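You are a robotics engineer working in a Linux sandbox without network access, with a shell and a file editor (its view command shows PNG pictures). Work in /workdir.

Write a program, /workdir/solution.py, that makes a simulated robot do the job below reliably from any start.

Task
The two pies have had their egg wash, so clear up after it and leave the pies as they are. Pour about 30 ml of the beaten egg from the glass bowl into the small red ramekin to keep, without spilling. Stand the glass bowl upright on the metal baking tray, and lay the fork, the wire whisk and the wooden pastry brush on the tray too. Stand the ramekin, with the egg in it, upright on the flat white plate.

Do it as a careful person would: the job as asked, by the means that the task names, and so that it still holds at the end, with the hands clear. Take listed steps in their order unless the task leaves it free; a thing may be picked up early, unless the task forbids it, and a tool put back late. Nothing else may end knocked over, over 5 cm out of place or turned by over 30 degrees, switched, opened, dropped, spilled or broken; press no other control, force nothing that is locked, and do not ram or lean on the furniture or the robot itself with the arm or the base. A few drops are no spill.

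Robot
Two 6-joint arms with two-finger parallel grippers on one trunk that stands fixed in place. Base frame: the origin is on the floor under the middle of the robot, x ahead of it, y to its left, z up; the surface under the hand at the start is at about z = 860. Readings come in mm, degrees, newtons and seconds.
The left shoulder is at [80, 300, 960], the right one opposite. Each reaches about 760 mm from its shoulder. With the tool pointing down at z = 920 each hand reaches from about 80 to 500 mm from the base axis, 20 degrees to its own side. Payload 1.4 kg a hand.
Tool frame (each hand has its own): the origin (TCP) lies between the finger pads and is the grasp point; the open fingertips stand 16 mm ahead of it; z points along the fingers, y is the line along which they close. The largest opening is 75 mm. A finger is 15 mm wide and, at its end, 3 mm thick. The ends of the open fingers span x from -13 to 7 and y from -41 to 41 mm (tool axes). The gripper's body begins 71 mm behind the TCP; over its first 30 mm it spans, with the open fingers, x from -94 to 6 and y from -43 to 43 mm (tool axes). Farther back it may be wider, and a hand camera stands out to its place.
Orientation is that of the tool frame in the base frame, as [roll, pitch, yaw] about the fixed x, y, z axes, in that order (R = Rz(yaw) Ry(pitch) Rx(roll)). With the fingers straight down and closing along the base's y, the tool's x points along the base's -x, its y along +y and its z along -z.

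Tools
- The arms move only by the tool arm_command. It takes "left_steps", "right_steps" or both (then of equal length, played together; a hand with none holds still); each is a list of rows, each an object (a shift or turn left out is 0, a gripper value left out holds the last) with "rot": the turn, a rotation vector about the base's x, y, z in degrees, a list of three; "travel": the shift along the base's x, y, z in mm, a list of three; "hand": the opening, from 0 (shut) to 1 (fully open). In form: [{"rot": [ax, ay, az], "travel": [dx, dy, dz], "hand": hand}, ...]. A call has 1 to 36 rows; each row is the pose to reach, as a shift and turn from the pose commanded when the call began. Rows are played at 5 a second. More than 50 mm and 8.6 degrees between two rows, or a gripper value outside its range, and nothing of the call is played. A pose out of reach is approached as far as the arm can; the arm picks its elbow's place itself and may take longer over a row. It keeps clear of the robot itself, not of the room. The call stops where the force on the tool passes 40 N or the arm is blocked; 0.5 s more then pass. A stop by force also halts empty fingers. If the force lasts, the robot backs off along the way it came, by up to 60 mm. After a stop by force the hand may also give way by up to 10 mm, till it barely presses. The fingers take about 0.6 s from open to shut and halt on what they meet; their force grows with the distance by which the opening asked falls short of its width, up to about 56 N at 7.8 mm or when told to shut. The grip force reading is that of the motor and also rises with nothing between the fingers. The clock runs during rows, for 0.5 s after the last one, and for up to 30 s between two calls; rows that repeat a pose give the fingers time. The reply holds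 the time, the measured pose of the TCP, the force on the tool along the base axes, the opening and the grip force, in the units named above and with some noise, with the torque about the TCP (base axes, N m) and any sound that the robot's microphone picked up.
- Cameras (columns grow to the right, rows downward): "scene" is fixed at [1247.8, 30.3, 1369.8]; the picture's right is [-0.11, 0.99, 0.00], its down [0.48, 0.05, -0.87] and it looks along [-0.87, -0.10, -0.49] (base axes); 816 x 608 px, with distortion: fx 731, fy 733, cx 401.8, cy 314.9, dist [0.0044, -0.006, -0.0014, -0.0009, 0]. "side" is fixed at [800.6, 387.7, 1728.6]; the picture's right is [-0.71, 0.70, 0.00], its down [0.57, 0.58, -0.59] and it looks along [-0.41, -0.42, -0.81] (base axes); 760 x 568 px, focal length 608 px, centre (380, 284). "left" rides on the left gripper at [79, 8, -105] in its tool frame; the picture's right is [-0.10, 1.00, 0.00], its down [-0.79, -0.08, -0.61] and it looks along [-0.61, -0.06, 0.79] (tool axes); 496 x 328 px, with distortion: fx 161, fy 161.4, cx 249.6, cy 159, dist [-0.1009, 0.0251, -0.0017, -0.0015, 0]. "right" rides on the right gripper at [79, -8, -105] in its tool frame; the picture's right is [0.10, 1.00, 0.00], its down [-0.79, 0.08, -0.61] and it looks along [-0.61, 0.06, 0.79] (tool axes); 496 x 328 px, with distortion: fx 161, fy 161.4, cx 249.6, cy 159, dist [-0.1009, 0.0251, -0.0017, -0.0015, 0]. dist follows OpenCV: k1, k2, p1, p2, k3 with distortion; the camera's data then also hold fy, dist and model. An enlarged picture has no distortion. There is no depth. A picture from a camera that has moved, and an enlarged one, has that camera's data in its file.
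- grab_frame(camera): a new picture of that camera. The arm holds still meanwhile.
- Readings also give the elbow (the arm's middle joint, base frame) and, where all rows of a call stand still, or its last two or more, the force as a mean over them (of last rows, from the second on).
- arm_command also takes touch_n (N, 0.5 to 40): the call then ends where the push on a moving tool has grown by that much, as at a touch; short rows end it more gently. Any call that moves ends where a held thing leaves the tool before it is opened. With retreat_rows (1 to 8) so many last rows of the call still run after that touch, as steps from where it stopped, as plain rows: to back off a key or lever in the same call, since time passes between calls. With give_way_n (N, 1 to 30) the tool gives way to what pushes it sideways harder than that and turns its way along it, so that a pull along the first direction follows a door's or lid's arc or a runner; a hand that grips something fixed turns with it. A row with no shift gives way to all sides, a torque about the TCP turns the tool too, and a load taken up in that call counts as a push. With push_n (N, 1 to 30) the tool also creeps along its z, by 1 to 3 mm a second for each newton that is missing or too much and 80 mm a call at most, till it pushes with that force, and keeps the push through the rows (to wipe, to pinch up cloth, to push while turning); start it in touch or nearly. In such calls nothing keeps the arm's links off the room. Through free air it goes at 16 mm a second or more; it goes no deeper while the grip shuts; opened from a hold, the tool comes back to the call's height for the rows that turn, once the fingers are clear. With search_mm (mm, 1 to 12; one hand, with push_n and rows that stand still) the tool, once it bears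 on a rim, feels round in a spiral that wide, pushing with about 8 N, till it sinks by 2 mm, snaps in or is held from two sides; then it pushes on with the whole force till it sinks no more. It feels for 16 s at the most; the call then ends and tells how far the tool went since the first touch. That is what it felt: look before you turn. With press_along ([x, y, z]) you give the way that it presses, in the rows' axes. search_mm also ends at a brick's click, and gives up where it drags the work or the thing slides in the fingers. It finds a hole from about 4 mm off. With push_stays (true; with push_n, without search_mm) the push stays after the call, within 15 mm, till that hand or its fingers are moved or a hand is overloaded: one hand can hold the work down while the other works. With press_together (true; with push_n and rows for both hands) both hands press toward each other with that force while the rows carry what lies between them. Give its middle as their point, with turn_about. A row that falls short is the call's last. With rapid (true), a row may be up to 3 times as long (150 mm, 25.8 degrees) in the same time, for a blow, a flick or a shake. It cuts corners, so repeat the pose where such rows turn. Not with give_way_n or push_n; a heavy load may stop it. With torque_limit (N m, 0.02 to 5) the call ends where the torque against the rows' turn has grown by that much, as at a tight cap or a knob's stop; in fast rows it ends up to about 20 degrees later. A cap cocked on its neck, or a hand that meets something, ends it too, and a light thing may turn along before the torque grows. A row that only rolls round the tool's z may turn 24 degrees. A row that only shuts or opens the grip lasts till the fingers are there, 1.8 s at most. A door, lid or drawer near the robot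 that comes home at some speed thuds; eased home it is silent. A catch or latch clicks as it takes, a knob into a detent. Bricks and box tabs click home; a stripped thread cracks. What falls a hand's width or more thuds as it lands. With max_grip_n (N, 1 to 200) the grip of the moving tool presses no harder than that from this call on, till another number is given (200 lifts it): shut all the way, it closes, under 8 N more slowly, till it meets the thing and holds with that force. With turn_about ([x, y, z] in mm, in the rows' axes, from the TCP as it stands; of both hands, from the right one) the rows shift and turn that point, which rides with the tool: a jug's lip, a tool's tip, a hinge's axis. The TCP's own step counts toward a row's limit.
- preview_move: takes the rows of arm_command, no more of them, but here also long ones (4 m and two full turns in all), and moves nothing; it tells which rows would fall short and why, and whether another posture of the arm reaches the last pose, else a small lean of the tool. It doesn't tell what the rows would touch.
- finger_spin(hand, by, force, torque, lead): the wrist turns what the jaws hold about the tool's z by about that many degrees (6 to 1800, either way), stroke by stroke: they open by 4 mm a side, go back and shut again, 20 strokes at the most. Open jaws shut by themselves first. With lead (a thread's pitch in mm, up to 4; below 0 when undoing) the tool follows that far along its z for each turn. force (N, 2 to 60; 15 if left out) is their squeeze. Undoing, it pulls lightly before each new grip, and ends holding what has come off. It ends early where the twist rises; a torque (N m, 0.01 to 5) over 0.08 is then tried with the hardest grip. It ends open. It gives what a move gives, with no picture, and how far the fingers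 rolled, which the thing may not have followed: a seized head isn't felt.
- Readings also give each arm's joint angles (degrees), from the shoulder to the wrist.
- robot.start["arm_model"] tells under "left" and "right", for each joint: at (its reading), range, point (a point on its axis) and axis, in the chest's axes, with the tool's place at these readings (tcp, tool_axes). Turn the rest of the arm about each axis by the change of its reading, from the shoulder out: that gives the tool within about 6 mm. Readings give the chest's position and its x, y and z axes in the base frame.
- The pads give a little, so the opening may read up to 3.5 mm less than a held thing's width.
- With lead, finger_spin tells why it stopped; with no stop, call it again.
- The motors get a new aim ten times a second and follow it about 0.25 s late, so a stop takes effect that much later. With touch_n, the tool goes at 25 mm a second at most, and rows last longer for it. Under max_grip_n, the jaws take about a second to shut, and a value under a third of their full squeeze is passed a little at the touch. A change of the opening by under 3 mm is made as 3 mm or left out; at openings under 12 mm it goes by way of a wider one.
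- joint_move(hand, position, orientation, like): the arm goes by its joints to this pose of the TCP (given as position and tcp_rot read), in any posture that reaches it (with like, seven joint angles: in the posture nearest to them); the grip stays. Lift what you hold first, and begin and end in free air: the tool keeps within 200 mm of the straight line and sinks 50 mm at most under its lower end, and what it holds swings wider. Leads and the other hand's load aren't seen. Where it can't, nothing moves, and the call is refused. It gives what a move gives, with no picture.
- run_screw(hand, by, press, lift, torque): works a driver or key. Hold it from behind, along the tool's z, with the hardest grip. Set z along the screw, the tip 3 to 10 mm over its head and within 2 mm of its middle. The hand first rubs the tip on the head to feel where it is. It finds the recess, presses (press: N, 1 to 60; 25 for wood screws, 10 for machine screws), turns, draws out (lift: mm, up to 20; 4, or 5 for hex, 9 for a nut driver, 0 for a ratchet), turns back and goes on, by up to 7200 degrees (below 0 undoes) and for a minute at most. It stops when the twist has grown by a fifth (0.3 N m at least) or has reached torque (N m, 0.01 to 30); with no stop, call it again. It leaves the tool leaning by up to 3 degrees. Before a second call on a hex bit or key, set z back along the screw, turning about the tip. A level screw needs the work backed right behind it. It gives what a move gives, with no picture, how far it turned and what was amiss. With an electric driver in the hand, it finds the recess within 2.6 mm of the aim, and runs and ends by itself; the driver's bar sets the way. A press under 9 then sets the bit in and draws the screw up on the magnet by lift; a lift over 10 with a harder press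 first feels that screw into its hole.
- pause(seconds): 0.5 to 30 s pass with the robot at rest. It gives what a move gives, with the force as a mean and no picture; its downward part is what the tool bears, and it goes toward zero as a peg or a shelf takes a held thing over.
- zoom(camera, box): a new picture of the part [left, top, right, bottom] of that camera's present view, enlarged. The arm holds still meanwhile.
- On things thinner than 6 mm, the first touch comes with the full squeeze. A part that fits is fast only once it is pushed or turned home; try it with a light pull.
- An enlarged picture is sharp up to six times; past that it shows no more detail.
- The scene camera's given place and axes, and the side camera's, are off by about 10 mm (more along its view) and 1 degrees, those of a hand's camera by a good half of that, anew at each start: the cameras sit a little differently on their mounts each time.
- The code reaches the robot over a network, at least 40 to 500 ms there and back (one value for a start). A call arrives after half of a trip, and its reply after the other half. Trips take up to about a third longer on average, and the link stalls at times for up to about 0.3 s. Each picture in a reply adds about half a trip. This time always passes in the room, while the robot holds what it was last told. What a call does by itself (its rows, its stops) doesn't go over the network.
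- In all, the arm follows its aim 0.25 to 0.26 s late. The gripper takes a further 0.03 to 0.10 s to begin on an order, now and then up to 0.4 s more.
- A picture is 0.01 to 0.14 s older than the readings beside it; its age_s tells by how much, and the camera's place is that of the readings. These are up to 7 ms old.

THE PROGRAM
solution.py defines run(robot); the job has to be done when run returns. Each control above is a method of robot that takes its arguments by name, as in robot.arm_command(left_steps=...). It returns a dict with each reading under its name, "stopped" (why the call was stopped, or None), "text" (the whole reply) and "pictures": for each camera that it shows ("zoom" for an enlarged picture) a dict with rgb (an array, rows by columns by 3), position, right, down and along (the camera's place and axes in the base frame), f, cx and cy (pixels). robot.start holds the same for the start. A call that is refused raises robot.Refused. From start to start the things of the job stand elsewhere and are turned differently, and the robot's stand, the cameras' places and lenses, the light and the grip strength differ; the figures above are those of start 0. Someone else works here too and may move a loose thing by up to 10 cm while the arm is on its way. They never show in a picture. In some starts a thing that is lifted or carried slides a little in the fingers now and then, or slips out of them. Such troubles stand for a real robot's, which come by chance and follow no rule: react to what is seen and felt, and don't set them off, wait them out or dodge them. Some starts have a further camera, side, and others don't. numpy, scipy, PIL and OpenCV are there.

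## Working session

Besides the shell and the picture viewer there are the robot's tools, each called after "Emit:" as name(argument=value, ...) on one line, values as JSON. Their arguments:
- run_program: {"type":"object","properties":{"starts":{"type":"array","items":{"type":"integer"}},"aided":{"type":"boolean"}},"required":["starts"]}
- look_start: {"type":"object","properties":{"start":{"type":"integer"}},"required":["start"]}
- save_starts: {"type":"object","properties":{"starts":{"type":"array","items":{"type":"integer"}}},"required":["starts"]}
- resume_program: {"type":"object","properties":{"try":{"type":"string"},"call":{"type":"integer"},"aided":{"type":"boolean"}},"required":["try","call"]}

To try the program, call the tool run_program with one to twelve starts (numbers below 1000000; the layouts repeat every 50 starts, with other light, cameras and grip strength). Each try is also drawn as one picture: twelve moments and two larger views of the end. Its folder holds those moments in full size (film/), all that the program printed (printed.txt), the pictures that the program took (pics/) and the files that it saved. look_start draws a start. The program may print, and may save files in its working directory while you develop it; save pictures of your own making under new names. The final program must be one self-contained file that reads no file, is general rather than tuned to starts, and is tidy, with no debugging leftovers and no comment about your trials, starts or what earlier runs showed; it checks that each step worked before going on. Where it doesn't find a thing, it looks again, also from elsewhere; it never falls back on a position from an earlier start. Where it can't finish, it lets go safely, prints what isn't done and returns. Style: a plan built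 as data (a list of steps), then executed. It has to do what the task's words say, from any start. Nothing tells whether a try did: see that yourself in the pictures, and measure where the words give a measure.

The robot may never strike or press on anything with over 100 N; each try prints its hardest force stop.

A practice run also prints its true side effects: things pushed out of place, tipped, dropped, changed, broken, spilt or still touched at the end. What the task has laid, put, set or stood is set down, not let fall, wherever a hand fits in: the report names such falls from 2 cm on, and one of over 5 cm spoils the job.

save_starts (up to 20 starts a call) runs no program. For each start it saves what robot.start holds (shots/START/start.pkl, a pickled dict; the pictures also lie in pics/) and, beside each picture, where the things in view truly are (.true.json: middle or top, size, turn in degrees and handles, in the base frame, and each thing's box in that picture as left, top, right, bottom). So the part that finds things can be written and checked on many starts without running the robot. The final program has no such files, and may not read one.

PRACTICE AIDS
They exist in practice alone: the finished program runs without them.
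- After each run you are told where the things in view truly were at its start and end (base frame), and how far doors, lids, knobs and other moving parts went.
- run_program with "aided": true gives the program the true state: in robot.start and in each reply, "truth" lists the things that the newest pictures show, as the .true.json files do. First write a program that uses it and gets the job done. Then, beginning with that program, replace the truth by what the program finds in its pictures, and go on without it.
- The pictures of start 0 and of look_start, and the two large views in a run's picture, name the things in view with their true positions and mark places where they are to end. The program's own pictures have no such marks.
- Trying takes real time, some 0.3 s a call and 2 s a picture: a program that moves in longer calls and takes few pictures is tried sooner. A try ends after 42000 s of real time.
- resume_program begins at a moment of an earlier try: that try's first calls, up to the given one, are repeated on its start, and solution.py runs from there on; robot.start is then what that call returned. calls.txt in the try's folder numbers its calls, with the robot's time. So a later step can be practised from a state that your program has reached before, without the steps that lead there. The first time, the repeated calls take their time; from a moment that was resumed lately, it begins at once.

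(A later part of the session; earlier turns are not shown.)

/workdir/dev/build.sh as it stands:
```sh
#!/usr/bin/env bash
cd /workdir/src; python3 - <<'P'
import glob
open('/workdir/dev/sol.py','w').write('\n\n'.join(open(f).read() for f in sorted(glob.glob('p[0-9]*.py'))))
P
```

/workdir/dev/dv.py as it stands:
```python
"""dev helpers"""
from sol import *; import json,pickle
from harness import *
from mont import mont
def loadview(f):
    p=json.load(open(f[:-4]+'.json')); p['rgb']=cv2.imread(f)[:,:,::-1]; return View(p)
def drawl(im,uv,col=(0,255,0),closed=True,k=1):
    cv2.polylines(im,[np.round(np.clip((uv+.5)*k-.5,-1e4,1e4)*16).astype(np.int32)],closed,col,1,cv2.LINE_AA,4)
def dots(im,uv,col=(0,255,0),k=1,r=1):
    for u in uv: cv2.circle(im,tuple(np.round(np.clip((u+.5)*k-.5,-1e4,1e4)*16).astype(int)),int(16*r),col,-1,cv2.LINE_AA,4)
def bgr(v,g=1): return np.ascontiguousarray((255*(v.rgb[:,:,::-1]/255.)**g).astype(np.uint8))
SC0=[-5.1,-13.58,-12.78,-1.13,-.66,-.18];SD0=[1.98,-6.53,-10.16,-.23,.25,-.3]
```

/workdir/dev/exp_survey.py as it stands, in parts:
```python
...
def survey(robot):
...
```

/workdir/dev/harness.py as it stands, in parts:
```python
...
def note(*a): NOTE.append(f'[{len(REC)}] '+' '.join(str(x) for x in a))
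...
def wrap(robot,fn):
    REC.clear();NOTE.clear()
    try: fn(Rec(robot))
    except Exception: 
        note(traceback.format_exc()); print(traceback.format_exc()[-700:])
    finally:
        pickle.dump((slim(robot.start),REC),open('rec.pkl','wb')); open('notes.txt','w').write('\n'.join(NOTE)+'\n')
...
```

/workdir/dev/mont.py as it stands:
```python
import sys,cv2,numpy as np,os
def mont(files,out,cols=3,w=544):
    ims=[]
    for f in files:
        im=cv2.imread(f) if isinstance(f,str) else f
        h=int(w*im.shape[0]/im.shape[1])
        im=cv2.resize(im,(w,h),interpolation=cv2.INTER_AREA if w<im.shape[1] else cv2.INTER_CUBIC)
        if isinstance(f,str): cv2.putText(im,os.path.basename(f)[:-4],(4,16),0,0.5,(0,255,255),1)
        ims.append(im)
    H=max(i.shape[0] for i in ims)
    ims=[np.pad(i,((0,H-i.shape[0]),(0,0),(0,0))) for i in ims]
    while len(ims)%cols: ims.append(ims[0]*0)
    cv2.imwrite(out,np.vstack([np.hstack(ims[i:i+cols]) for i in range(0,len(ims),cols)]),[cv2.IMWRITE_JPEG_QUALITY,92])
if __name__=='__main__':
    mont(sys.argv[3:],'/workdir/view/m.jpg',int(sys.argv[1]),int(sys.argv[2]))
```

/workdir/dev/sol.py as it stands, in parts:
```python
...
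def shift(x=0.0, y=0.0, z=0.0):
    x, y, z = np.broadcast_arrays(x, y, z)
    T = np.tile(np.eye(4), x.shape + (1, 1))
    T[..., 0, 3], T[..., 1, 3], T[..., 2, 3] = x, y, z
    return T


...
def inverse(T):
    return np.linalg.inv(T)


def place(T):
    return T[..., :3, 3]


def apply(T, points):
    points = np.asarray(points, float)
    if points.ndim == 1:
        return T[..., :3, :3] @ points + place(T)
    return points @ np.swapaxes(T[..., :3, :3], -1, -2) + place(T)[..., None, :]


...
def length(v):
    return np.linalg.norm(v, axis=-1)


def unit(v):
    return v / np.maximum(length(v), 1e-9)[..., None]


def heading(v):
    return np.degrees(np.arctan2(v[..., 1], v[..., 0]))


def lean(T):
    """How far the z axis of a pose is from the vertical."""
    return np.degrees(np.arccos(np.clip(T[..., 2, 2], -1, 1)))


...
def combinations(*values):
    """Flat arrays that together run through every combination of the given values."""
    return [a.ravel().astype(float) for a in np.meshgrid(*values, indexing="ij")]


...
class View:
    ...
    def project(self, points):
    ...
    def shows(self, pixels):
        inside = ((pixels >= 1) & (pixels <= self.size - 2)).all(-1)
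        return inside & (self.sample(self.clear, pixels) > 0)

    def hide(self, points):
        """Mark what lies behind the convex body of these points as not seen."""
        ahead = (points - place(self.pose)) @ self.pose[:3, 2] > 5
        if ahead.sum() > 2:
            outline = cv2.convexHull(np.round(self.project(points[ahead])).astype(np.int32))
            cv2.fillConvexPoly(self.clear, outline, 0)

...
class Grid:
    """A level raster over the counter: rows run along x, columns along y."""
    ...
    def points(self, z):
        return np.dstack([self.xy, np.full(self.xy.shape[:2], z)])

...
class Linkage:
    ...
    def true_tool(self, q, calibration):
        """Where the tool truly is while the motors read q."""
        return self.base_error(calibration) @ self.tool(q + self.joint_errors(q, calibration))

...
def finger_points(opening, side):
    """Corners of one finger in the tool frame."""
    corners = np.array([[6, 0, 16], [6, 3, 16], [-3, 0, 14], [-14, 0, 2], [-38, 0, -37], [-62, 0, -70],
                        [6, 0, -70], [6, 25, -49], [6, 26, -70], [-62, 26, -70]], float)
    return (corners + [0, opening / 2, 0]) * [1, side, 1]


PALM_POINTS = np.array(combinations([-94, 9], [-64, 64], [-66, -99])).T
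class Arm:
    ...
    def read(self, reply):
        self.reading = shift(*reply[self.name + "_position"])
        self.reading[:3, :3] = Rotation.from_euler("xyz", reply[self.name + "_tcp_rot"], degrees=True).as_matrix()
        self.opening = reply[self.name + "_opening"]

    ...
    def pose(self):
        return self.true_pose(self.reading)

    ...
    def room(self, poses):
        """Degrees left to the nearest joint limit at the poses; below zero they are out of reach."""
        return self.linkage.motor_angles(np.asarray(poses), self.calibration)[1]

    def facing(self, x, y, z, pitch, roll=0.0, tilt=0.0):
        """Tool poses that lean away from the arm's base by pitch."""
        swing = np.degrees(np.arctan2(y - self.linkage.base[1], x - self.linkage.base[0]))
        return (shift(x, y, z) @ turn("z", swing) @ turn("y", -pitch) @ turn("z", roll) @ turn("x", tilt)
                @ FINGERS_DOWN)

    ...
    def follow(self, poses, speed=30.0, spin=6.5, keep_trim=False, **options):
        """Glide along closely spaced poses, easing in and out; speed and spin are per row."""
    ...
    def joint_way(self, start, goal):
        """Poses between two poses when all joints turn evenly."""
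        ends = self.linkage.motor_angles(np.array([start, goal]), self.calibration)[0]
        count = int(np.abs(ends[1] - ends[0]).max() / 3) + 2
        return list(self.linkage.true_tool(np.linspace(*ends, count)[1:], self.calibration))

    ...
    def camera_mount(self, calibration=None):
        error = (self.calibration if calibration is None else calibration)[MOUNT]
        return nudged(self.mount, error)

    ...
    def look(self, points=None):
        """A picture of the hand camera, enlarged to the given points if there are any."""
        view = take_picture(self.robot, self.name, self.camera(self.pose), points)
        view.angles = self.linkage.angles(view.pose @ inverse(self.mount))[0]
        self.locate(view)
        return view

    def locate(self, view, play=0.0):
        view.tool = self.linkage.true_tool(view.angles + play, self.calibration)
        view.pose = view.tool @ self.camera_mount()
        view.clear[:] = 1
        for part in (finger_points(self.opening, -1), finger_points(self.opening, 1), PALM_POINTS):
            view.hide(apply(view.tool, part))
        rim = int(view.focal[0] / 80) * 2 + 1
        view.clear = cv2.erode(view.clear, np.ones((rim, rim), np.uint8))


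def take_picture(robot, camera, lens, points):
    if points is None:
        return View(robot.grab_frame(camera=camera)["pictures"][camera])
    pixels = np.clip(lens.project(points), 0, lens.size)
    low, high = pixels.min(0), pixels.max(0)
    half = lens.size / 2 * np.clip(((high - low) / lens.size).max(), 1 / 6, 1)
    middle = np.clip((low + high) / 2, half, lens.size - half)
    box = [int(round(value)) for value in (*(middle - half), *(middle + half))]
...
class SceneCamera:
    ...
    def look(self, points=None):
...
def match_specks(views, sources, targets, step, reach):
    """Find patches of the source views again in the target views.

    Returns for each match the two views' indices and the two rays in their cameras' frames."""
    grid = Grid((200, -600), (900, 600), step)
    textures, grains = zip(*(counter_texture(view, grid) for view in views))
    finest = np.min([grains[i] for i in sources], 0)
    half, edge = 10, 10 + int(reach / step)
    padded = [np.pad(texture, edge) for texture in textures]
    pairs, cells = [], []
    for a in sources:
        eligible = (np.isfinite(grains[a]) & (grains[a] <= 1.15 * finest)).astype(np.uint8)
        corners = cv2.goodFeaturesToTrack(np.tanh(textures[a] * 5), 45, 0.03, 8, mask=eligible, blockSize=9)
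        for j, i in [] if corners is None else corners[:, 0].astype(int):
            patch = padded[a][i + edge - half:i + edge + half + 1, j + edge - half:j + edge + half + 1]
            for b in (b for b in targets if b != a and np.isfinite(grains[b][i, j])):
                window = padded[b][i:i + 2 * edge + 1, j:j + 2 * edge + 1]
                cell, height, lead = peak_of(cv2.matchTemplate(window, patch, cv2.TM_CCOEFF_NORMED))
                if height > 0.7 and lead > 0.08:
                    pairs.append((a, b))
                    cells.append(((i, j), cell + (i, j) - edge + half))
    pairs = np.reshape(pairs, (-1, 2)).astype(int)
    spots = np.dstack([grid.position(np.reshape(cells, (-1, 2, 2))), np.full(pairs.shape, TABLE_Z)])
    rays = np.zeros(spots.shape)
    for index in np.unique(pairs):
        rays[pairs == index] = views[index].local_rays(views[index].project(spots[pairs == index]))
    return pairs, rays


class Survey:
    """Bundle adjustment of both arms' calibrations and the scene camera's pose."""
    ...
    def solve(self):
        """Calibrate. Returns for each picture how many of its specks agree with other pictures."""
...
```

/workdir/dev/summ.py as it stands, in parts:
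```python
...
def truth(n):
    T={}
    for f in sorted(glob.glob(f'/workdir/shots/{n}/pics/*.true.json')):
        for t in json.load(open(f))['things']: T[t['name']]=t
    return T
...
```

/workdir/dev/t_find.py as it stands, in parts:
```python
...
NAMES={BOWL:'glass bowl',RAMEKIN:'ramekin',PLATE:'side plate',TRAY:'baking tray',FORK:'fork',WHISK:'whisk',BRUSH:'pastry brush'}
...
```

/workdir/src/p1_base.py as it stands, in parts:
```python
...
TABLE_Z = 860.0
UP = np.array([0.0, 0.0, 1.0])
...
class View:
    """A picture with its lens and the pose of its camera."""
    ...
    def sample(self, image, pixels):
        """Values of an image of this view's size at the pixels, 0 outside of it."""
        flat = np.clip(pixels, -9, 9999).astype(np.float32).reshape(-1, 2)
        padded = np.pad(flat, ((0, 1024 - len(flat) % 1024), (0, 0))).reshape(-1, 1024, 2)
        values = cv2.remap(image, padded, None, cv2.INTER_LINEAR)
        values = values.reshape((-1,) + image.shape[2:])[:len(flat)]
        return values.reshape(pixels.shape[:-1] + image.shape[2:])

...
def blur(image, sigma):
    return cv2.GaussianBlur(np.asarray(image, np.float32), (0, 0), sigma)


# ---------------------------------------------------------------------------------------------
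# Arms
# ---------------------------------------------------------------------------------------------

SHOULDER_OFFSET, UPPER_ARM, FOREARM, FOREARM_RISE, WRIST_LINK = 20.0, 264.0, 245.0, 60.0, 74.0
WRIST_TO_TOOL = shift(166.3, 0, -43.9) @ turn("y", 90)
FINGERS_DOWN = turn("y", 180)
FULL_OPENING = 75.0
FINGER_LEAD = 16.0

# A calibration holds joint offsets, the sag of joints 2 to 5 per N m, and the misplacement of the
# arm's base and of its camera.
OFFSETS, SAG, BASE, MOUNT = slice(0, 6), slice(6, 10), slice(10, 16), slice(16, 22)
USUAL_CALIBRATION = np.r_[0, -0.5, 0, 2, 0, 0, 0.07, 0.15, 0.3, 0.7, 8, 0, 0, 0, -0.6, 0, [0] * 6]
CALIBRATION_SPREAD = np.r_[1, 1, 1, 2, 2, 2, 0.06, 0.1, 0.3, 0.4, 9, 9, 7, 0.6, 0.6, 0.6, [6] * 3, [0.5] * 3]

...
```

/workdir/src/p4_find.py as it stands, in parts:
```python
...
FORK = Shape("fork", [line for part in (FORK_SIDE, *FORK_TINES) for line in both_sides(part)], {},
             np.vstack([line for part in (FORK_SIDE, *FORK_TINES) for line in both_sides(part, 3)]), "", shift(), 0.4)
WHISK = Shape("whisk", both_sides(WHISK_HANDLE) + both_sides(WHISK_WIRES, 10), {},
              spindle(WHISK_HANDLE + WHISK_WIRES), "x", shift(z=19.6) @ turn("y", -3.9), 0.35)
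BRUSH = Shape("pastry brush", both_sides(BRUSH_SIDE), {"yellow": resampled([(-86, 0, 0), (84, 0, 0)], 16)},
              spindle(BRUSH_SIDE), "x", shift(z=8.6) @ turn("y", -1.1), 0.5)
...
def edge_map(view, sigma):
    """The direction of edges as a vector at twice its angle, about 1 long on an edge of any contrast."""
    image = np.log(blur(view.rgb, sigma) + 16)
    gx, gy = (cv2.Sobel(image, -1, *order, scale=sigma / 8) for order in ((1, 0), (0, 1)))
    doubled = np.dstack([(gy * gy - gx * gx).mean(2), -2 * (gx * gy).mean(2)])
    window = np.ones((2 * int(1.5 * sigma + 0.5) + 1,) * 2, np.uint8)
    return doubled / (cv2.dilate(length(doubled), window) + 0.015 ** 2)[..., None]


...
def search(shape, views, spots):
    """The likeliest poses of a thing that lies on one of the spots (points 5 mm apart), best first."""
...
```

View /workdir/view/m.jpg

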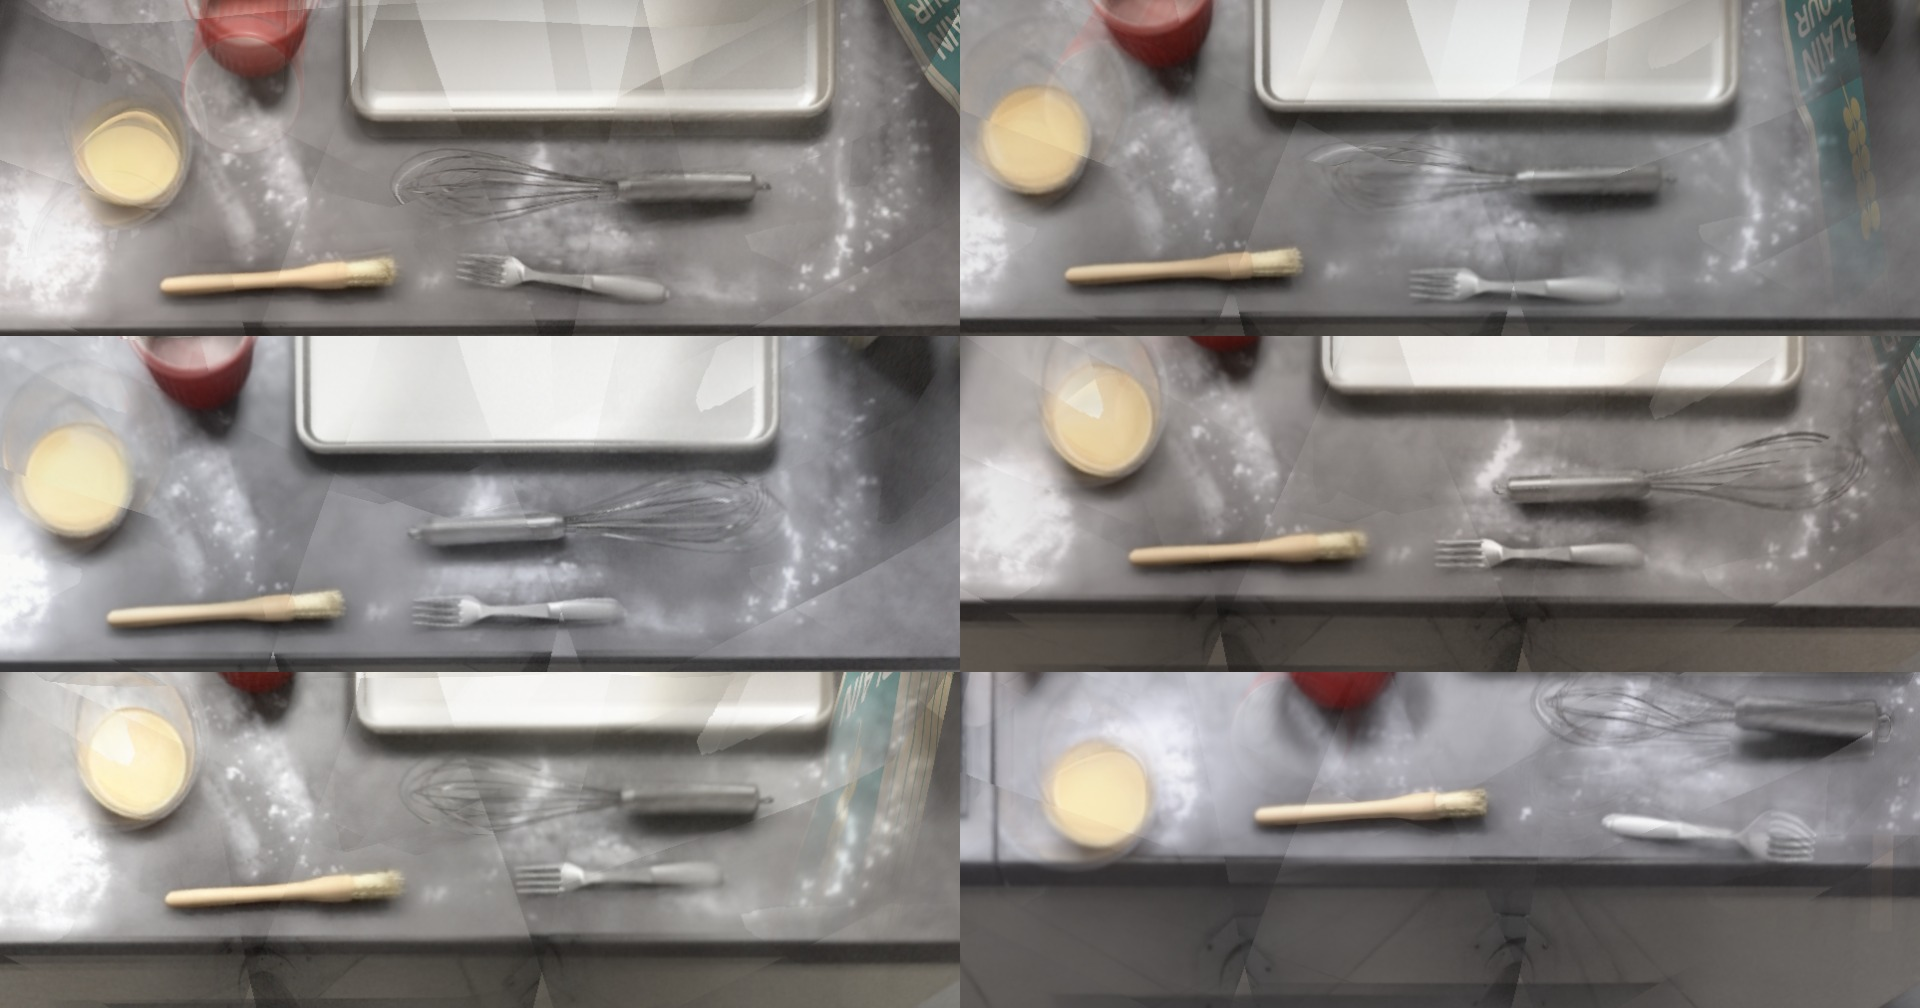

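```bash
cd /workdir; python3 - <<'E'
import re
s=open('src/p2_arm.py').read()
s=s.replace('''    def locate(self, view, play=0.0):
        view.tool = self.linkage.true_tool(view.angles + play, self.calibration)
        view.pose = view.tool @ self.camera_mount()
        view.clear[:] = 1
        for part in (finger_points(self.opening, -1), finger_points(self.opening, 1), PALM_POINTS):
            view.hide(apply(view.tool, part))
        rim = int(view.focal[0] / 80) * 2 + 1
        view.clear = cv2.erode(view.clear, np.ones((rim, rim), np.uint8))
''','''    def locate(self, view, play=0.0):
        self.mask(view, self.linkage.true_tool(view.angles + play, self.calibration))

    def mask(self, view, tool):
        """Put a view where the camera is at this tool pose, and mark what the gripper hides in it."""
        view.pose, view.clear = tool @ self.camera_mount(), np.ones_like(view.clear)
        for part in (finger_points(self.opening, -1), finger_points(self.opening, 1), PALM_POINTS):
            view.hide(apply(tool, part))
        rim = int(view.focal[0] / 80) * 2 + 1
        view.clear = cv2.erode(view.clear, np.ones((rim, rim), np.uint8))
        return view

    def sight(self, tools, points):
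        """For each tool pose, which points the camera would show, and the lines from them to it."""
        eye = self.mask(copy.copy(self.lens), shift())
        return eye.shows(eye.project(apply(inverse(tools), points))), place(tools @ eye.pose)[:, None] - points
''')
open('src/p2_arm.py','w').write(s)
s=open('src/p3_calib.py').read()
s=s.replace("* 5), 45, 0.03","* 5), 60, 0.03")
open('src/p3_calib.py','w').write(s)
E
bash dev/build.sh; mkdir -p cache; cat dev/test_calib.py; cat > dev/exp_tiles.py <<'E'
from sol import *; from harness import *
from exp_survey import survey
def vantage(a,points,shun):
    x,y,z,p,r=combinations(range(200,551,50),a.side*np.arange(-50,351,50),(1000,1040),range(0,46,9),range(-60,61,20))
    T=a.facing(x,y,z,p,r);T=T[(a.room(T)>5)&((x<430)|(y>-200))]
    shown,rays=a.sight(T,points)
    q=(shown*unit(rays)[...,2]).mean(1)
    for e in shun: q*=np.clip(length(rays[:,0]+points[0]-e)/120,0,1)
    return T[q.argmax()]
def main(robot):
    arms,hv,scene,sv=survey(robot)
    note(Survey(arms,hv,scene,sv).solve())
    out=[]
    full=scene.look()
    for a in arms:
        g=Grid((355,a.side*170-255),(600,a.side*170+256),170);cells=g.points(865).reshape(-1,3)
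        pts=Grid((290,a.side*150-220),(520,a.side*150+221),40).points(865).reshape(-1,3)
        shun=[]
        for k in range(2):
            T=vantage(a,pts,shun);a.follow(a.joint_way(a.goal,T),speed=45,spin=8);shun.append(place(T@a.camera_mount()))
            note(a.name,place(T),shun[-1],lean(T))
            base=a.look();tr=robot.last.get('truth')
            tiles=[]
            for c in cells:
                P=c+np.array(combinations(*[np.linspace(-90,90,7)]*2,[0])).T
                sh=a.sight(a.pose[None],P)[0][0]
                if sh.mean()>.15: tiles.append(a.look(P[sh] if sh.mean()<.5 else P))
            out.append((base,tiles,tr))
        a.follow(a.joint_way(a.goal,a.facing(190,a.side*380,1060,30)),speed=45,spin=8)
    for o in (*arms,scene): o.robot=None
    pickle.dump((arms,hv,scene,sv,full,out),open('tiles.pkl','wb'))
E
cat > solution.py <<'E'
import sys; sys.path.insert(0,'/workdir/dev')
import harness, exp_tiles as m
def run(robot): harness.wrap(robot,m.main)
E
df -h . | tail -1
```

```text
from exp_survey import *; from summ import truth
import gt,vis,time,sys
D=pickle.load(open('gtposes.pkl','rb'))
def kabsch2(A,B):
    a,b=A.mean(0),B.mean(0); H=(A-a)[:,:2].T@(B-b)[:,:2]; t=np.degrees(np.arctan2(H[0,1]-H[1,0],H[0,0]+H[1,1]))
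    return shift(b[0],b[1])@turn('z',t)@shift(-a[0],-a[1])
for n in map(int,sys.argv[1:]):
    R=Replay(f'../runs/007_start{n}'); arms,hv,scene,sv=survey(R)
    t=time.time(); S=Survey(arms,hv,scene,sv); c=S.solve(); print(n,round(time.time()-t,1),c)
    for a in arms: print('  ',a.calibration)
    off=np.array(truth(n)['side plate']['centre'][:2])-[700,160]
    pics=[fat(r)['pictures'] for m,k,r in R.rec if m in('grab_frame','zoom')]
    A=[];B=[];G=[]
    for v,p in zip(S.views,pics):
        c=vis.Cam(list(p.values())[0]); c.p=place(v.pose);c.R=v.pose[:3,:3]
        t,k=gt.solve(c,off)
        if t is not None and k[0]>40:
            T=shift(*t.p);T[:3,:3]=t.R; G.append((v.pose,T))
            P=np.array([[400,-200,860],[400,200,860],[600,0,860.]]); A+=list(P);B+=list(apply(T@inverse(v.pose),P))
    W=kabsch2(np.array(A),np.array(B)); print('   gauge',apply(W,[500,0,860]),heading(W[:3,0]).round(2))
    e=np.array([difference(W@a,b) for a,b in G]); print('   views rms',np.sqrt((e**2).mean(0)).round(2).tolist(),'last',e[-1])
    if n in D:
        for a in arms:
            e=[]
            for d in D[n]:
                if d[0]==a.name:
                    C=shift(*d[4]);C[:3,:3]=d[5];T=shift(*d[6]);T[:3,:3]=d[7]
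                    e.append(difference(W@a.true_pose(C@inverse(a.mount)),T@inverse(a.camera_mount())))
            e=np.array(e);print('   ',a.name,'mean',e.mean(0),'std',e.std(0).round(2).tolist(),'med',np.median(length(e[:,:3])).round(1),np.sort(length(e[:,:3]))[-4:])
    for a in arms: a.robot=None
    scene.robot=None
    pickle.dump((arms,hv,scene,sv,W),open(f'../runs/007_start{n}/cal.pkl','wb'))
/dev/vda        252G  2.4G   79G   3% /
```

Emit:
run_program(starts=[0,2,3,5,8,11,24,41], aided=true)

```text
start 0: the program ran to its end; ended at 100 s after 87 calls; force stops 0; side effects: none; picture: runs/010_start0/film.png
truly, at the start (base frame, mm): glass bowl middle [421.0, 217.0, 887.0], turned 90.0 degrees; ramekin middle [530.0, 120.0, 883.0], turned 90.0 degrees; baking sheet top [580.0, -150.0, 864.0], turned 90.0 degrees; fork middle [320.0, -127.0, 866.0], turned 83.0 degrees; whisk middle [390.0, -150.0, 887.0], turned 90.0 degrees; pastry brush middle [321.0, 101.0, 869.0], turned -87.0 degrees; side plate middle [700.0, 160.0, 870.0], turned 90.0 degrees; flour bag middle [577.0, -421.0, 946.0], turned 134.0 degrees; rolling pin middle [609.0, 330.0, 881.0], turned -15.0 degrees; baking tray middle [580.0, -150.0, 869.0], turned 90.0 degrees; dough ball middle [538.0, -533.0, 884.0]; pastry trimmings middle [662.0, -506.0, 876.0]
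truly, at the end (base frame, mm): glass bowl middle [421.0, 217.0, 887.0], turned 90.0 degrees; ramekin middle [530.0, 120.0, 883.0], turned 90.0 degrees; baking sheet top [580.0, -150.0, 864.0], turned 90.0 degrees; fork middle [320.0, -127.0, 866.0], turned 83.0 degrees; whisk middle [390.0, -150.0, 887.0], turned 90.0 degrees; pastry brush middle [321.0, 101.0, 869.0], turned -87.0 degrees; side plate middle [700.0, 160.0, 870.0], turned 90.0 degrees; flour bag middle [577.0, -421.0, 946.0], turned 134.0 degrees; dough ball middle [538.0, -533.0, 884.0]

start 2: the program ran to its end; ended at 97 s after 87 calls; force stops 0; side effects: none; picture: runs/010_start2/film.png
truly, at the start (base frame, mm): glass bowl middle [391.0, 293.0, 887.0], turned 176.0 degrees; ramekin middle [508.0, 135.0, 883.0], turned -26.0 degrees; baking sheet top [620.0, -152.0, 864.0], turned -89.0 degrees; fork middle [352.0, -92.0, 866.0], turned -90.0 degrees; whisk middle [440.0, -150.0, 887.0], turned 90.0 degrees; pastry brush middle [371.0, 101.0, 869.0], turned -87.0 degrees; side plate middle [750.0, 160.0, 870.0], turned 90.0 degrees; rolling pin middle [659.0, 330.0, 881.0], turned -15.0 degrees; flour bag middle [627.0, -421.0, 946.0], turned 134.0 degrees; baking tray middle [620.0, -152.0, 869.0], turned -89.0 degrees; dough ball middle [588.0, -533.0, 884.0]; frying pan middle [721.0, 645.0, 903.0], turned 70.0 degrees; pastry trimmings middle [712.0, -506.0, 876.0]
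truly, at the end (base frame, mm): glass bowl middle [391.0, 293.0, 887.0], turned 176.0 degrees; ramekin middle [508.0, 135.0, 883.0], turned -26.0 degrees; baking sheet top [620.0, -152.0, 864.0], turned -89.0 degrees; fork middle [352.0, -92.0, 866.0], turned -90.0 degrees; whisk middle [440.0, -150.0, 887.0], turned 90.0 degrees; pastry brush middle [371.0, 101.0, 869.0], turned -87.0 degrees; side plate middle [750.0, 160.0, 870.0], turned 90.0 degrees

start 3: the program ran to its end; ended at 118 s after 87 calls; force stops 0; side effects: none; picture: runs/010_start3/film.png
truly, at the start (base frame, mm): glass bowl middle [421.0, 217.0, 887.0], turned 90.0 degrees; ramekin middle [538.0, 143.0, 883.0], turned 4.0 degrees; baking sheet top [580.0, -150.0, 864.0], turned 90.0 degrees; fork middle [320.0, -135.0, 866.0], turned 90.0 degrees; whisk middle [382.0, -177.0, 887.0], turned -87.0 degrees; pastry brush middle [321.0, 101.0, 869.0], turned -87.0 degrees; side plate middle [700.0, 160.0, 870.0], turned 90.0 degrees; flour bag middle [577.0, -421.0, 946.0], turned 134.0 degrees; rolling pin middle [609.0, 330.0, 881.0], turned -15.0 degrees; baking tray middle [580.0, -150.0, 869.0], turned 90.0 degrees; dough ball middle [538.0, -533.0, 884.0]; pastry trimmings middle [662.0, -506.0, 876.0]
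truly, at the end (base frame, mm): glass bowl middle [421.0, 217.0, 887.0], turned 90.0 degrees; ramekin middle [538.0, 143.0, 883.0], turned 4.0 degrees; baking sheet top [580.0, -150.0, 864.0], turned 90.0 degrees; fork middle [320.0, -135.0, 866.0], turned 90.0 degrees; whisk middle [382.0, -177.0, 887.0], turned -87.0 degrees; pastry brush middle [321.0, 101.0, 869.0], turned -87.0 degrees; side plate middle [700.0, 160.0, 870.0], turned 90.0 degrees; flour bag middle [577.0, -421.0, 946.0], turned 134.0 degrees; dough ball middle [538.0, -533.0, 884.0]

start 5: the program ran to its end; ended at 99 s after 87 calls; force stops 0; side effects: none; picture: runs/010_start5/film.png
truly, at the start (base frame, mm): glass bowl middle [421.0, 267.0, 887.0], turned 90.0 degrees; ramekin middle [530.0, 170.0, 883.0], turned 90.0 degrees; baking sheet top [580.0, -100.0, 864.0], turned 90.0 degrees; fork middle [324.0, -66.0, 866.0], turned -99.0 degrees; whisk middle [390.0, -100.0, 887.0], turned 90.0 degrees; pastry brush middle [321.0, 151.0, 869.0], turned -87.0 degrees; side plate middle [700.0, 210.0, 870.0], turned 90.0 degrees; flour bag middle [577.0, -371.0, 946.0], turned 134.0 degrees; rolling pin middle [609.0, 380.0, 881.0], turned -15.0 degrees; dough ball middle [538.0, -483.0, 884.0]; baking tray middle [580.0, -100.0, 869.0], turned 90.0 degrees; pastry trimmings middle [662.0, -456.0, 876.0]; frying pan middle [671.0, 695.0, 903.0], turned 70.0 degrees; meat pie middle [820.0, -220.0, 881.0], turned 90.0 degrees
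truly, at the end (base frame, mm): glass bowl middle [421.0, 267.0, 887.0], turned 90.0 degrees; ramekin middle [530.0, 170.0, 883.0], turned 90.0 degrees; baking sheet top [580.0, -100.0, 864.0], turned 90.0 degrees; fork middle [324.0, -66.0, 866.0], turned -99.0 degrees; whisk middle [390.0, -100.0, 887.0], turned 90.0 degrees; pastry brush middle [321.0, 151.0, 869.0], turned -87.0 degrees; side plate middle [700.0, 210.0, 870.0], turned 90.0 degrees; dough ball middle [538.0, -483.0, 884.0]; flour bag middle [577.0, -371.0, 946.0], turned 134.0 degrees

start 8: the program ran to its end; ended at 132 s after 87 calls; force stops 0; side effects: none; picture: runs/010_start8/film.png
truly, at the start (base frame, mm): glass bowl middle [421.0, 267.0, 887.0], turned 90.0 degrees; ramekin middle [530.0, 170.0, 883.0], turned 90.0 degrees; baking sheet top [580.0, -100.0, 864.0], turned 90.0 degrees; fork middle [320.0, -85.0, 866.0], turned 90.0 degrees; whisk middle [390.0, -141.0, 887.0], turned -88.0 degrees; pastry brush middle [321.0, 151.0, 869.0], turned -87.0 degrees; side plate middle [700.0, 210.0, 870.0], turned 90.0 degrees; flour bag middle [577.0, -371.0, 946.0], turned 134.0 degrees; dough ball middle [538.0, -483.0, 884.0]; baking tray middle [580.0, -100.0, 869.0], turned 90.0 degrees; rolling pin middle [609.0, 380.0, 881.0], turned -15.0 degrees; frying pan middle [671.0, 695.0, 903.0], turned 70.0 degrees
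truly, at the end (base frame, mm): glass bowl middle [421.0, 267.0, 887.0], turned 90.0 degrees; ramekin middle [530.0, 170.0, 883.0], turned 90.0 degrees; baking sheet top [580.0, -100.0, 864.0], turned 90.0 degrees; fork middle [320.0, -85.0, 866.0], turned 90.0 degrees; whisk middle [390.0, -141.0, 887.0], turned -88.0 degrees; pastry brush middle [321.0, 151.0, 869.0], turned -87.0 degrees; side plate middle [700.0, 210.0, 870.0], turned 90.0 degrees; flour bag middle [577.0, -371.0, 946.0], turned 134.0 degrees; dough ball middle [538.0, -483.0, 884.0]

start 11: the program ran to its end; ended at 90 s after 87 calls; force stops 0; side effects: none; picture: runs/010_start11/film.png
truly, at the start (base frame, mm): glass bowl middle [421.0, 217.0, 887.0], turned 90.0 degrees; ramekin middle [530.0, 120.0, 883.0], turned 90.0 degrees; baking sheet top [580.0, -150.0, 864.0], turned 90.0 degrees; fork middle [313.0, -124.0, 866.0], turned 92.0 degrees; whisk middle [387.0, -187.0, 887.0], turned 86.0 degrees; pastry brush middle [321.0, 101.0, 869.0], turned -87.0 degrees; side plate middle [700.0, 160.0, 870.0], turned 90.0 degrees; flour bag middle [577.0, -421.0, 946.0], turned 134.0 degrees; rolling pin middle [609.0, 330.0, 881.0], turned -15.0 degrees; baking tray middle [580.0, -150.0, 869.0], turned 90.0 degrees; dough ball middle [538.0, -533.0, 884.0]; pastry trimmings middle [662.0, -506.0, 876.0]
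truly, at the end (base frame, mm): glass bowl middle [421.0, 217.0, 887.0], turned 90.0 degrees; ramekin middle [530.0, 120.0, 883.0], turned 90.0 degrees; baking sheet top [580.0, -150.0, 864.0], turned 90.0 degrees; fork middle [313.0, -124.0, 866.0], turned 92.0 degrees; whisk middle [387.0, -187.0, 887.0], turned 86.0 degrees; pastry brush middle [321.0, 101.0, 869.0], turned -87.0 degrees; side plate middle [700.0, 160.0, 870.0], turned 90.0 degrees; flour bag middle [577.0, -421.0, 946.0], turned 134.0 degrees; dough ball middle [538.0, -533.0, 884.0]

start 24: the program ran to its end; ended at 119 s after 87 calls; force stops 0; side effects: none; picture: runs/010_start24/film.png
truly, at the start (base frame, mm): glass bowl middle [471.0, 217.0, 887.0], turned 90.0 degrees; ramekin middle [580.0, 120.0, 883.0], turned 90.0 degrees; baking sheet top [630.0, -150.0, 864.0], turned 90.0 degrees; fork middle [382.0, -172.0, 866.0], turned 92.0 degrees; whisk middle [440.0, -150.0, 887.0], turned 90.0 degrees; pastry brush middle [371.0, 101.0, 869.0], turned -87.0 degrees; side plate middle [750.0, 160.0, 870.0], turned 90.0 degrees; flour bag middle [627.0, -421.0, 946.0], turned 134.0 degrees; baking tray middle [630.0, -150.0, 869.0], turned 90.0 degrees; dough ball middle [588.0, -533.0, 884.0]; rolling pin middle [659.0, 330.0, 881.0], turned -15.0 degrees; pastry trimmings middle [712.0, -506.0, 876.0]
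truly, at the end (base frame, mm): glass bowl middle [471.0, 217.0, 887.0], turned 90.0 degrees; ramekin middle [580.0, 120.0, 883.0], turned 90.0 degrees; baking sheet top [630.0, -150.0, 864.0], turned 90.0 degrees; fork middle [382.0, -172.0, 866.0], turned 92.0 degrees; whisk middle [440.0, -150.0, 887.0], turned 90.0 degrees; pastry brush middle [371.0, 101.0, 869.0], turned -87.0 degrees; side plate middle [750.0, 160.0, 870.0], turned 90.0 degrees; flour bag middle [627.0, -421.0, 946.0], turned 134.0 degrees

start 41: the program ran to its end; ended at 89 s after 87 calls; force stops 0; side effects: none; picture: runs/010_start41/film.png
truly, at the start (base frame, mm): glass bowl middle [430.0, 218.0, 887.0], turned -179.0 degrees; ramekin middle [550.0, 27.0, 883.0], turned -108.0 degrees; baking sheet top [680.0, -250.0, 864.0], turned 90.0 degrees; fork middle [403.0, -270.0, 866.0], turned -97.0 degrees; whisk middle [492.0, -272.0, 887.0], turned 89.0 degrees; pastry brush middle [421.0, 1.0, 869.0], turned -87.0 degrees; side plate middle [800.0, 60.0, 870.0], turned 90.0 degrees; baking tray middle [680.0, -250.0, 869.0], turned 90.0 degrees; rolling pin middle [709.0, 230.0, 881.0], turned -15.0 degrees; flour bag middle [677.0, -521.0, 946.0], turned 134.0 degrees
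truly, at the end (base frame, mm): glass bowl middle [430.0, 218.0, 887.0], turned -179.0 degrees; ramekin middle [550.0, 27.0, 883.0], turned -108.0 degrees; baking sheet top [680.0, -250.0, 864.0], turned 90.0 degrees; fork middle [403.0, -270.0, 866.0], turned -97.0 degrees; whisk middle [492.0, -272.0, 887.0], turned 89.0 degrees; pastry brush middle [421.0, 1.0, 869.0], turned -87.0 degrees; side plate middle [800.0, 60.0, 870.0], turned 90.0 degrees
```

```bash
cd /workdir; tail -qn5 runs/010_start{0,41}/notes.txt; python3 - <<'E'
s=open('src/p1_base.py').read()
s=s.replace('''    return cv2.GaussianBlur(np.asarray(image, np.float32), (0, 0), sigma)
''','''    return cv2.GaussianBlur(np.asarray(image, np.float32), (0, 0), sigma)


def overhead(views, low, high, step=0.6):
    """Join views taken from one place into the view of a camera there that looks straight down."""
    eye, points = place(views[0].pose), Grid(low, high, step).points(TABLE_Z)
    total, weights = 0.0, 0.0
    for view in views:
        pixels = view.project(points)
        inset = cv2.distanceTransform(np.pad(view.clear[2:-2, 2:-2], 2), cv2.DIST_L2, 3)
        weight = view.sample(np.minimum(inset, 40) ** 2, pixels)[..., None]
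        total, weights = total + weight * view.sample(blur(view.rgb, 0.4), pixels), weights + weight
    row, column = (eye[:2] - low) / step
    joined = View({"rgb": total / np.maximum(weights, 1e-6), "f": (eye[2] - TABLE_Z) / step, "cx": column, "cy": row,
                   "position": eye, "right": [0, 1, 0], "down": [1, 0, 0], "along": -UP})
    joined.clear = cv2.erode((weights > 0.5).astype(np.uint8), np.ones((9, 9), np.uint8))
    return joined
''')
open('src/p1_base.py','w').write(s)
E
bash dev/build.sh; cd dev; python3 - <<'E'
from dv import *
ims=[]
for n in (0,2,3,5,8,11,24,41):
    arms,hv,scene,sv,full,out=pickle.load(open(f'../runs/010_start{n}/tiles.pkl','rb'))
    for base,tiles,tr in out[2:4]:
        v=overhead(tiles,(260,-430),(600,90)); ims.append((bgr(v,.8)*v.clear[...,None])[::-1,::-1].copy())
mont(ims,'../view/m.jpg',4,495)
E
```

```text
[44] [ 84 166 117 289  70  41 290  26  82  67 207 117 141  90  73 141  21  73  51  31  32  37]
[46] left [ 350.  150. 1040.] [ 247.8  145.7 1140.5] 171.00000000000003
[56] left [ 400.  250. 1040.] [ 297.7  272.5 1138. ] 171.00000000000003
[67] right [ 350. -150. 1040.] [ 245.6 -149.4 1134.6] 171.00000000000003
[77] right [ 400. -250. 1000.] [ 312.9 -275.  1107.9] 180.0
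[44] [  3  24  37 108  32 139  64  45   5  36 109  35 112  71  96  68  52  30  18  32  16  36]
[46] left [ 350.  150. 1040.] [ 235.8  153.8 1127. ] 162.0
[56] left [ 400.   50. 1040.] [ 291.3   42.4 1133.5] 162.0
[67] right [ 350. -150. 1040.] [ 256.5 -151.1 1131.2] 171.00000000000003
[77] right [ 350. -250. 1040.] [ 259.  -277.6 1129.5] 171.00000000000003
```

View /workdir/view/m.jpg

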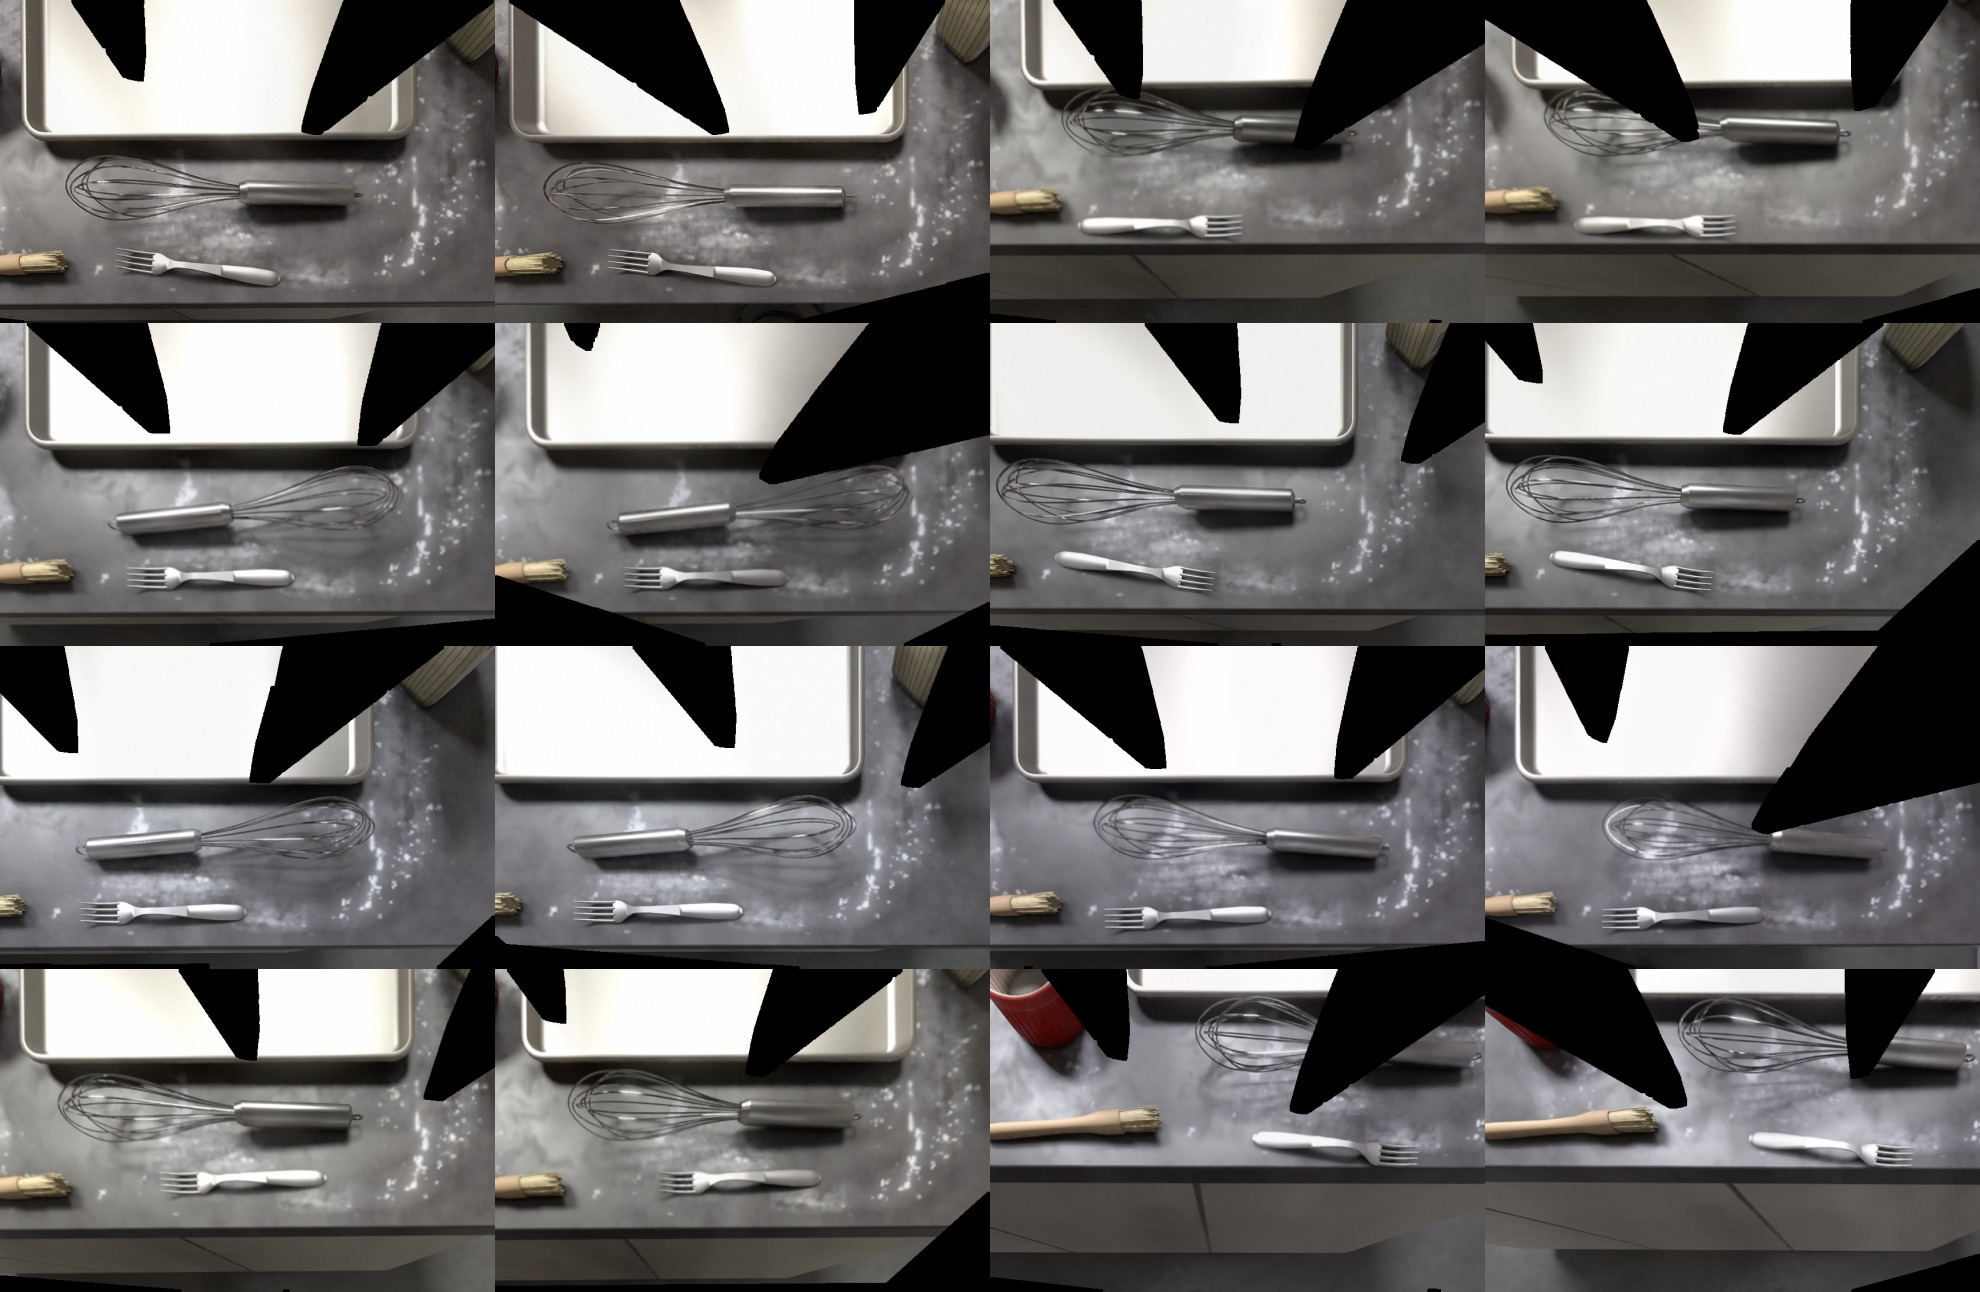

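```bash
cd /workdir; python3 - <<'E'
s=open('src/p4_find.py').read()
s=s.replace('''    image = np.log(blur(view.rgb, sigma) + 16)
    gx, gy = (cv2.Sobel(image, -1, *order, scale=sigma / 8) for order in ((1, 0), (0, 1)))
    doubled = np.dstack([(gy * gy - gx * gx).mean(2), -2 * (gx * gy).mean(2)])
    window = np.ones((2 * int(1.5 * sigma + 0.5) + 1,) * 2, np.uint8)
    return doubled / (cv2.dilate(length(doubled), window) + 0.015 ** 2)[..., None]
''','''    image = np.sqrt(blur(view.rgb, sigma) + 10)
    image -= 0.8 * blur(image, 2.5 * sigma)
    gx, gy = (cv2.Sobel(image, -1, *order, scale=sigma / 8) for order in ((1, 0), (0, 1)))
    doubled = np.dstack([(gy * gy - gx * gx).mean(2), -2 * (gx * gy).mean(2)])
    window = np.ones((2 * int(2.5 * sigma + 0.5) + 1,) * 2, np.uint8)
    return doubled / (cv2.dilate(length(doubled), window) + 0.05 ** 2)[..., None]
''')
open('src/p4_find.py','w').write(s)
E
bash dev/build.sh; cd dev; cat > t_find2.py <<'E'
from t_find import *
from multiprocessing import Pool
cv2.setNumThreads(1)
def job(n):
    arms,hv,scene,sv,full,out=pickle.load(open(f'../runs/010_start{n}/tiles.pkl','rb'));T=truth(n);L=[]
    for s,ks in ((FORK,(2,3)),(WHISK,(2,3)),(BRUSH,(0,))):
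        r=f'{n} {s.name[:5]}'
        for k in ks:
            lo,hi=((260,-430),(600,90)) if k>1 else ((260,-90),(600,430))
            v=overhead(out[k][1],lo,hi);t=time.time()
            P,sc=search(s,[v],Grid(lo,hi,5).points(860).reshape(-1,3))
            r+=f" | {(place(P[0])-T[NAMES[s]]['centre'])[:2].round()} {(heading(P[0][:3,0])-T[NAMES[s]]['yaw']+180)%360-180:.1f} {sc} {time.time()-t:.0f}s"
        L.append(r)
    return L
if __name__=='__main__':
    R=Pool(2).map(job,(0,2,3,5,8,11,24,41))
    for i in range(3):
        for r in R: print(r[i])
E
OMP_NUM_THREADS=1 python3 t_find2.py
```

```text
0 fork | [-4.  9.] -0.5 [0.72 0.62 0.59] 2s | [-4.  7.] -0.3 [0.75 0.62 0.56] 2s
2 fork | [8. 0.] -0.4 [0.79 0.62 0.61] 2s | [ 9. -1.] -0.5 [0.76 0.6  0.59] 2s
3 fork | [10.  3.] 0.2 [0.78 0.67 0.63] 2s | [11.  5.] 0.3 [0.77 0.58 0.57] 2s
5 fork | [14. -1.] -0.1 [0.73 0.6  0.59] 2s | [15.  0.] 0.0 [0.73 0.58 0.58] 2s
8 fork | [-2.  3.] 0.0 [0.77 0.65 0.63] 2s | [-0.  1.] 0.0 [0.74 0.6  0.58] 2s
11 fork | [1. 5.] -0.4 [0.79 0.67 0.67] 2s | [1. 7.] -0.3 [0.8  0.62 0.61] 2s
24 fork | [-7.  7.] 0.3 [0.74 0.61 0.55] 2s | [-7.  7.] 0.2 [0.72 0.59 0.56] 2s
41 fork | [ 7. -2.] -0.3 [0.68 0.57 0.55] 2s | [ 6. -5.] -0.6 [0.72 0.58 0.58] 2s
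0 whisk | [-3.  9.] 0.9 [0.7  0.56 0.5 ] 3s | [-3.  8.] 0.9 [0.66 0.5  0.48] 2s
2 whisk | [10.  3.] 1.2 [0.61 0.52 0.51] 2s | [ 40. -16.] 4.3 [0.6  0.6  0.59] 3s
3 whisk | [10.  2.] 1.2 [0.7  0.55 0.53] 3s | [10.  1.] 1.1 [0.68 0.6  0.56] 3s
5 whisk | [-104.  132.] 0.2 [0.62 0.6  0.59] 3s | [ 59. 137.] 2.7 [0.58 0.56 0.54] 3s
8 whisk | [-2.  2.] 1.1 [0.65 0.62 0.61] 2s | [-1.  1.] 1.0 [0.68 0.54 0.53] 2s
11 whisk | [2. 5.] 1.6 [0.72 0.51 0.49] 2s | [2. 7.] 1.3 [0.73 0.57 0.55] 3s
24 whisk | [-6.  6.] 1.5 [0.61 0.53 0.49] 2s | [-6.  4.] 1.5 [0.55 0.48 0.46] 2s
41 whisk | [-97. 316.] 2.6 [0.6  0.58 0.54] 2s | [ 9. -1.] -0.6 [0.56 0.55 0.52] 2s
0 pastr | [-6.  7.] 0.8 [0.8  0.6  0.59] 2s
2 pastr | [8. 4.] 0.6 [0.77 0.65 0.61] 2s
3 pastr | [10.  0.] 0.8 [0.73 0.56 0.56] 2s
5 pastr | [15.  2.] 0.4 [0.78 0.61 0.53] 2s
8 pastr | [-3. -1.] 0.9 [0.65 0.52 0.49] 2s
11 pastr | [0. 3.] 0.8 [0.65 0.58 0.55] 2s
24 pastr | [-8.  4.] 0.9 [0.77 0.57 0.53] 2s
41 pastr | [6. 1.] 0.6 [0.68 0.62 0.57] 2s
```

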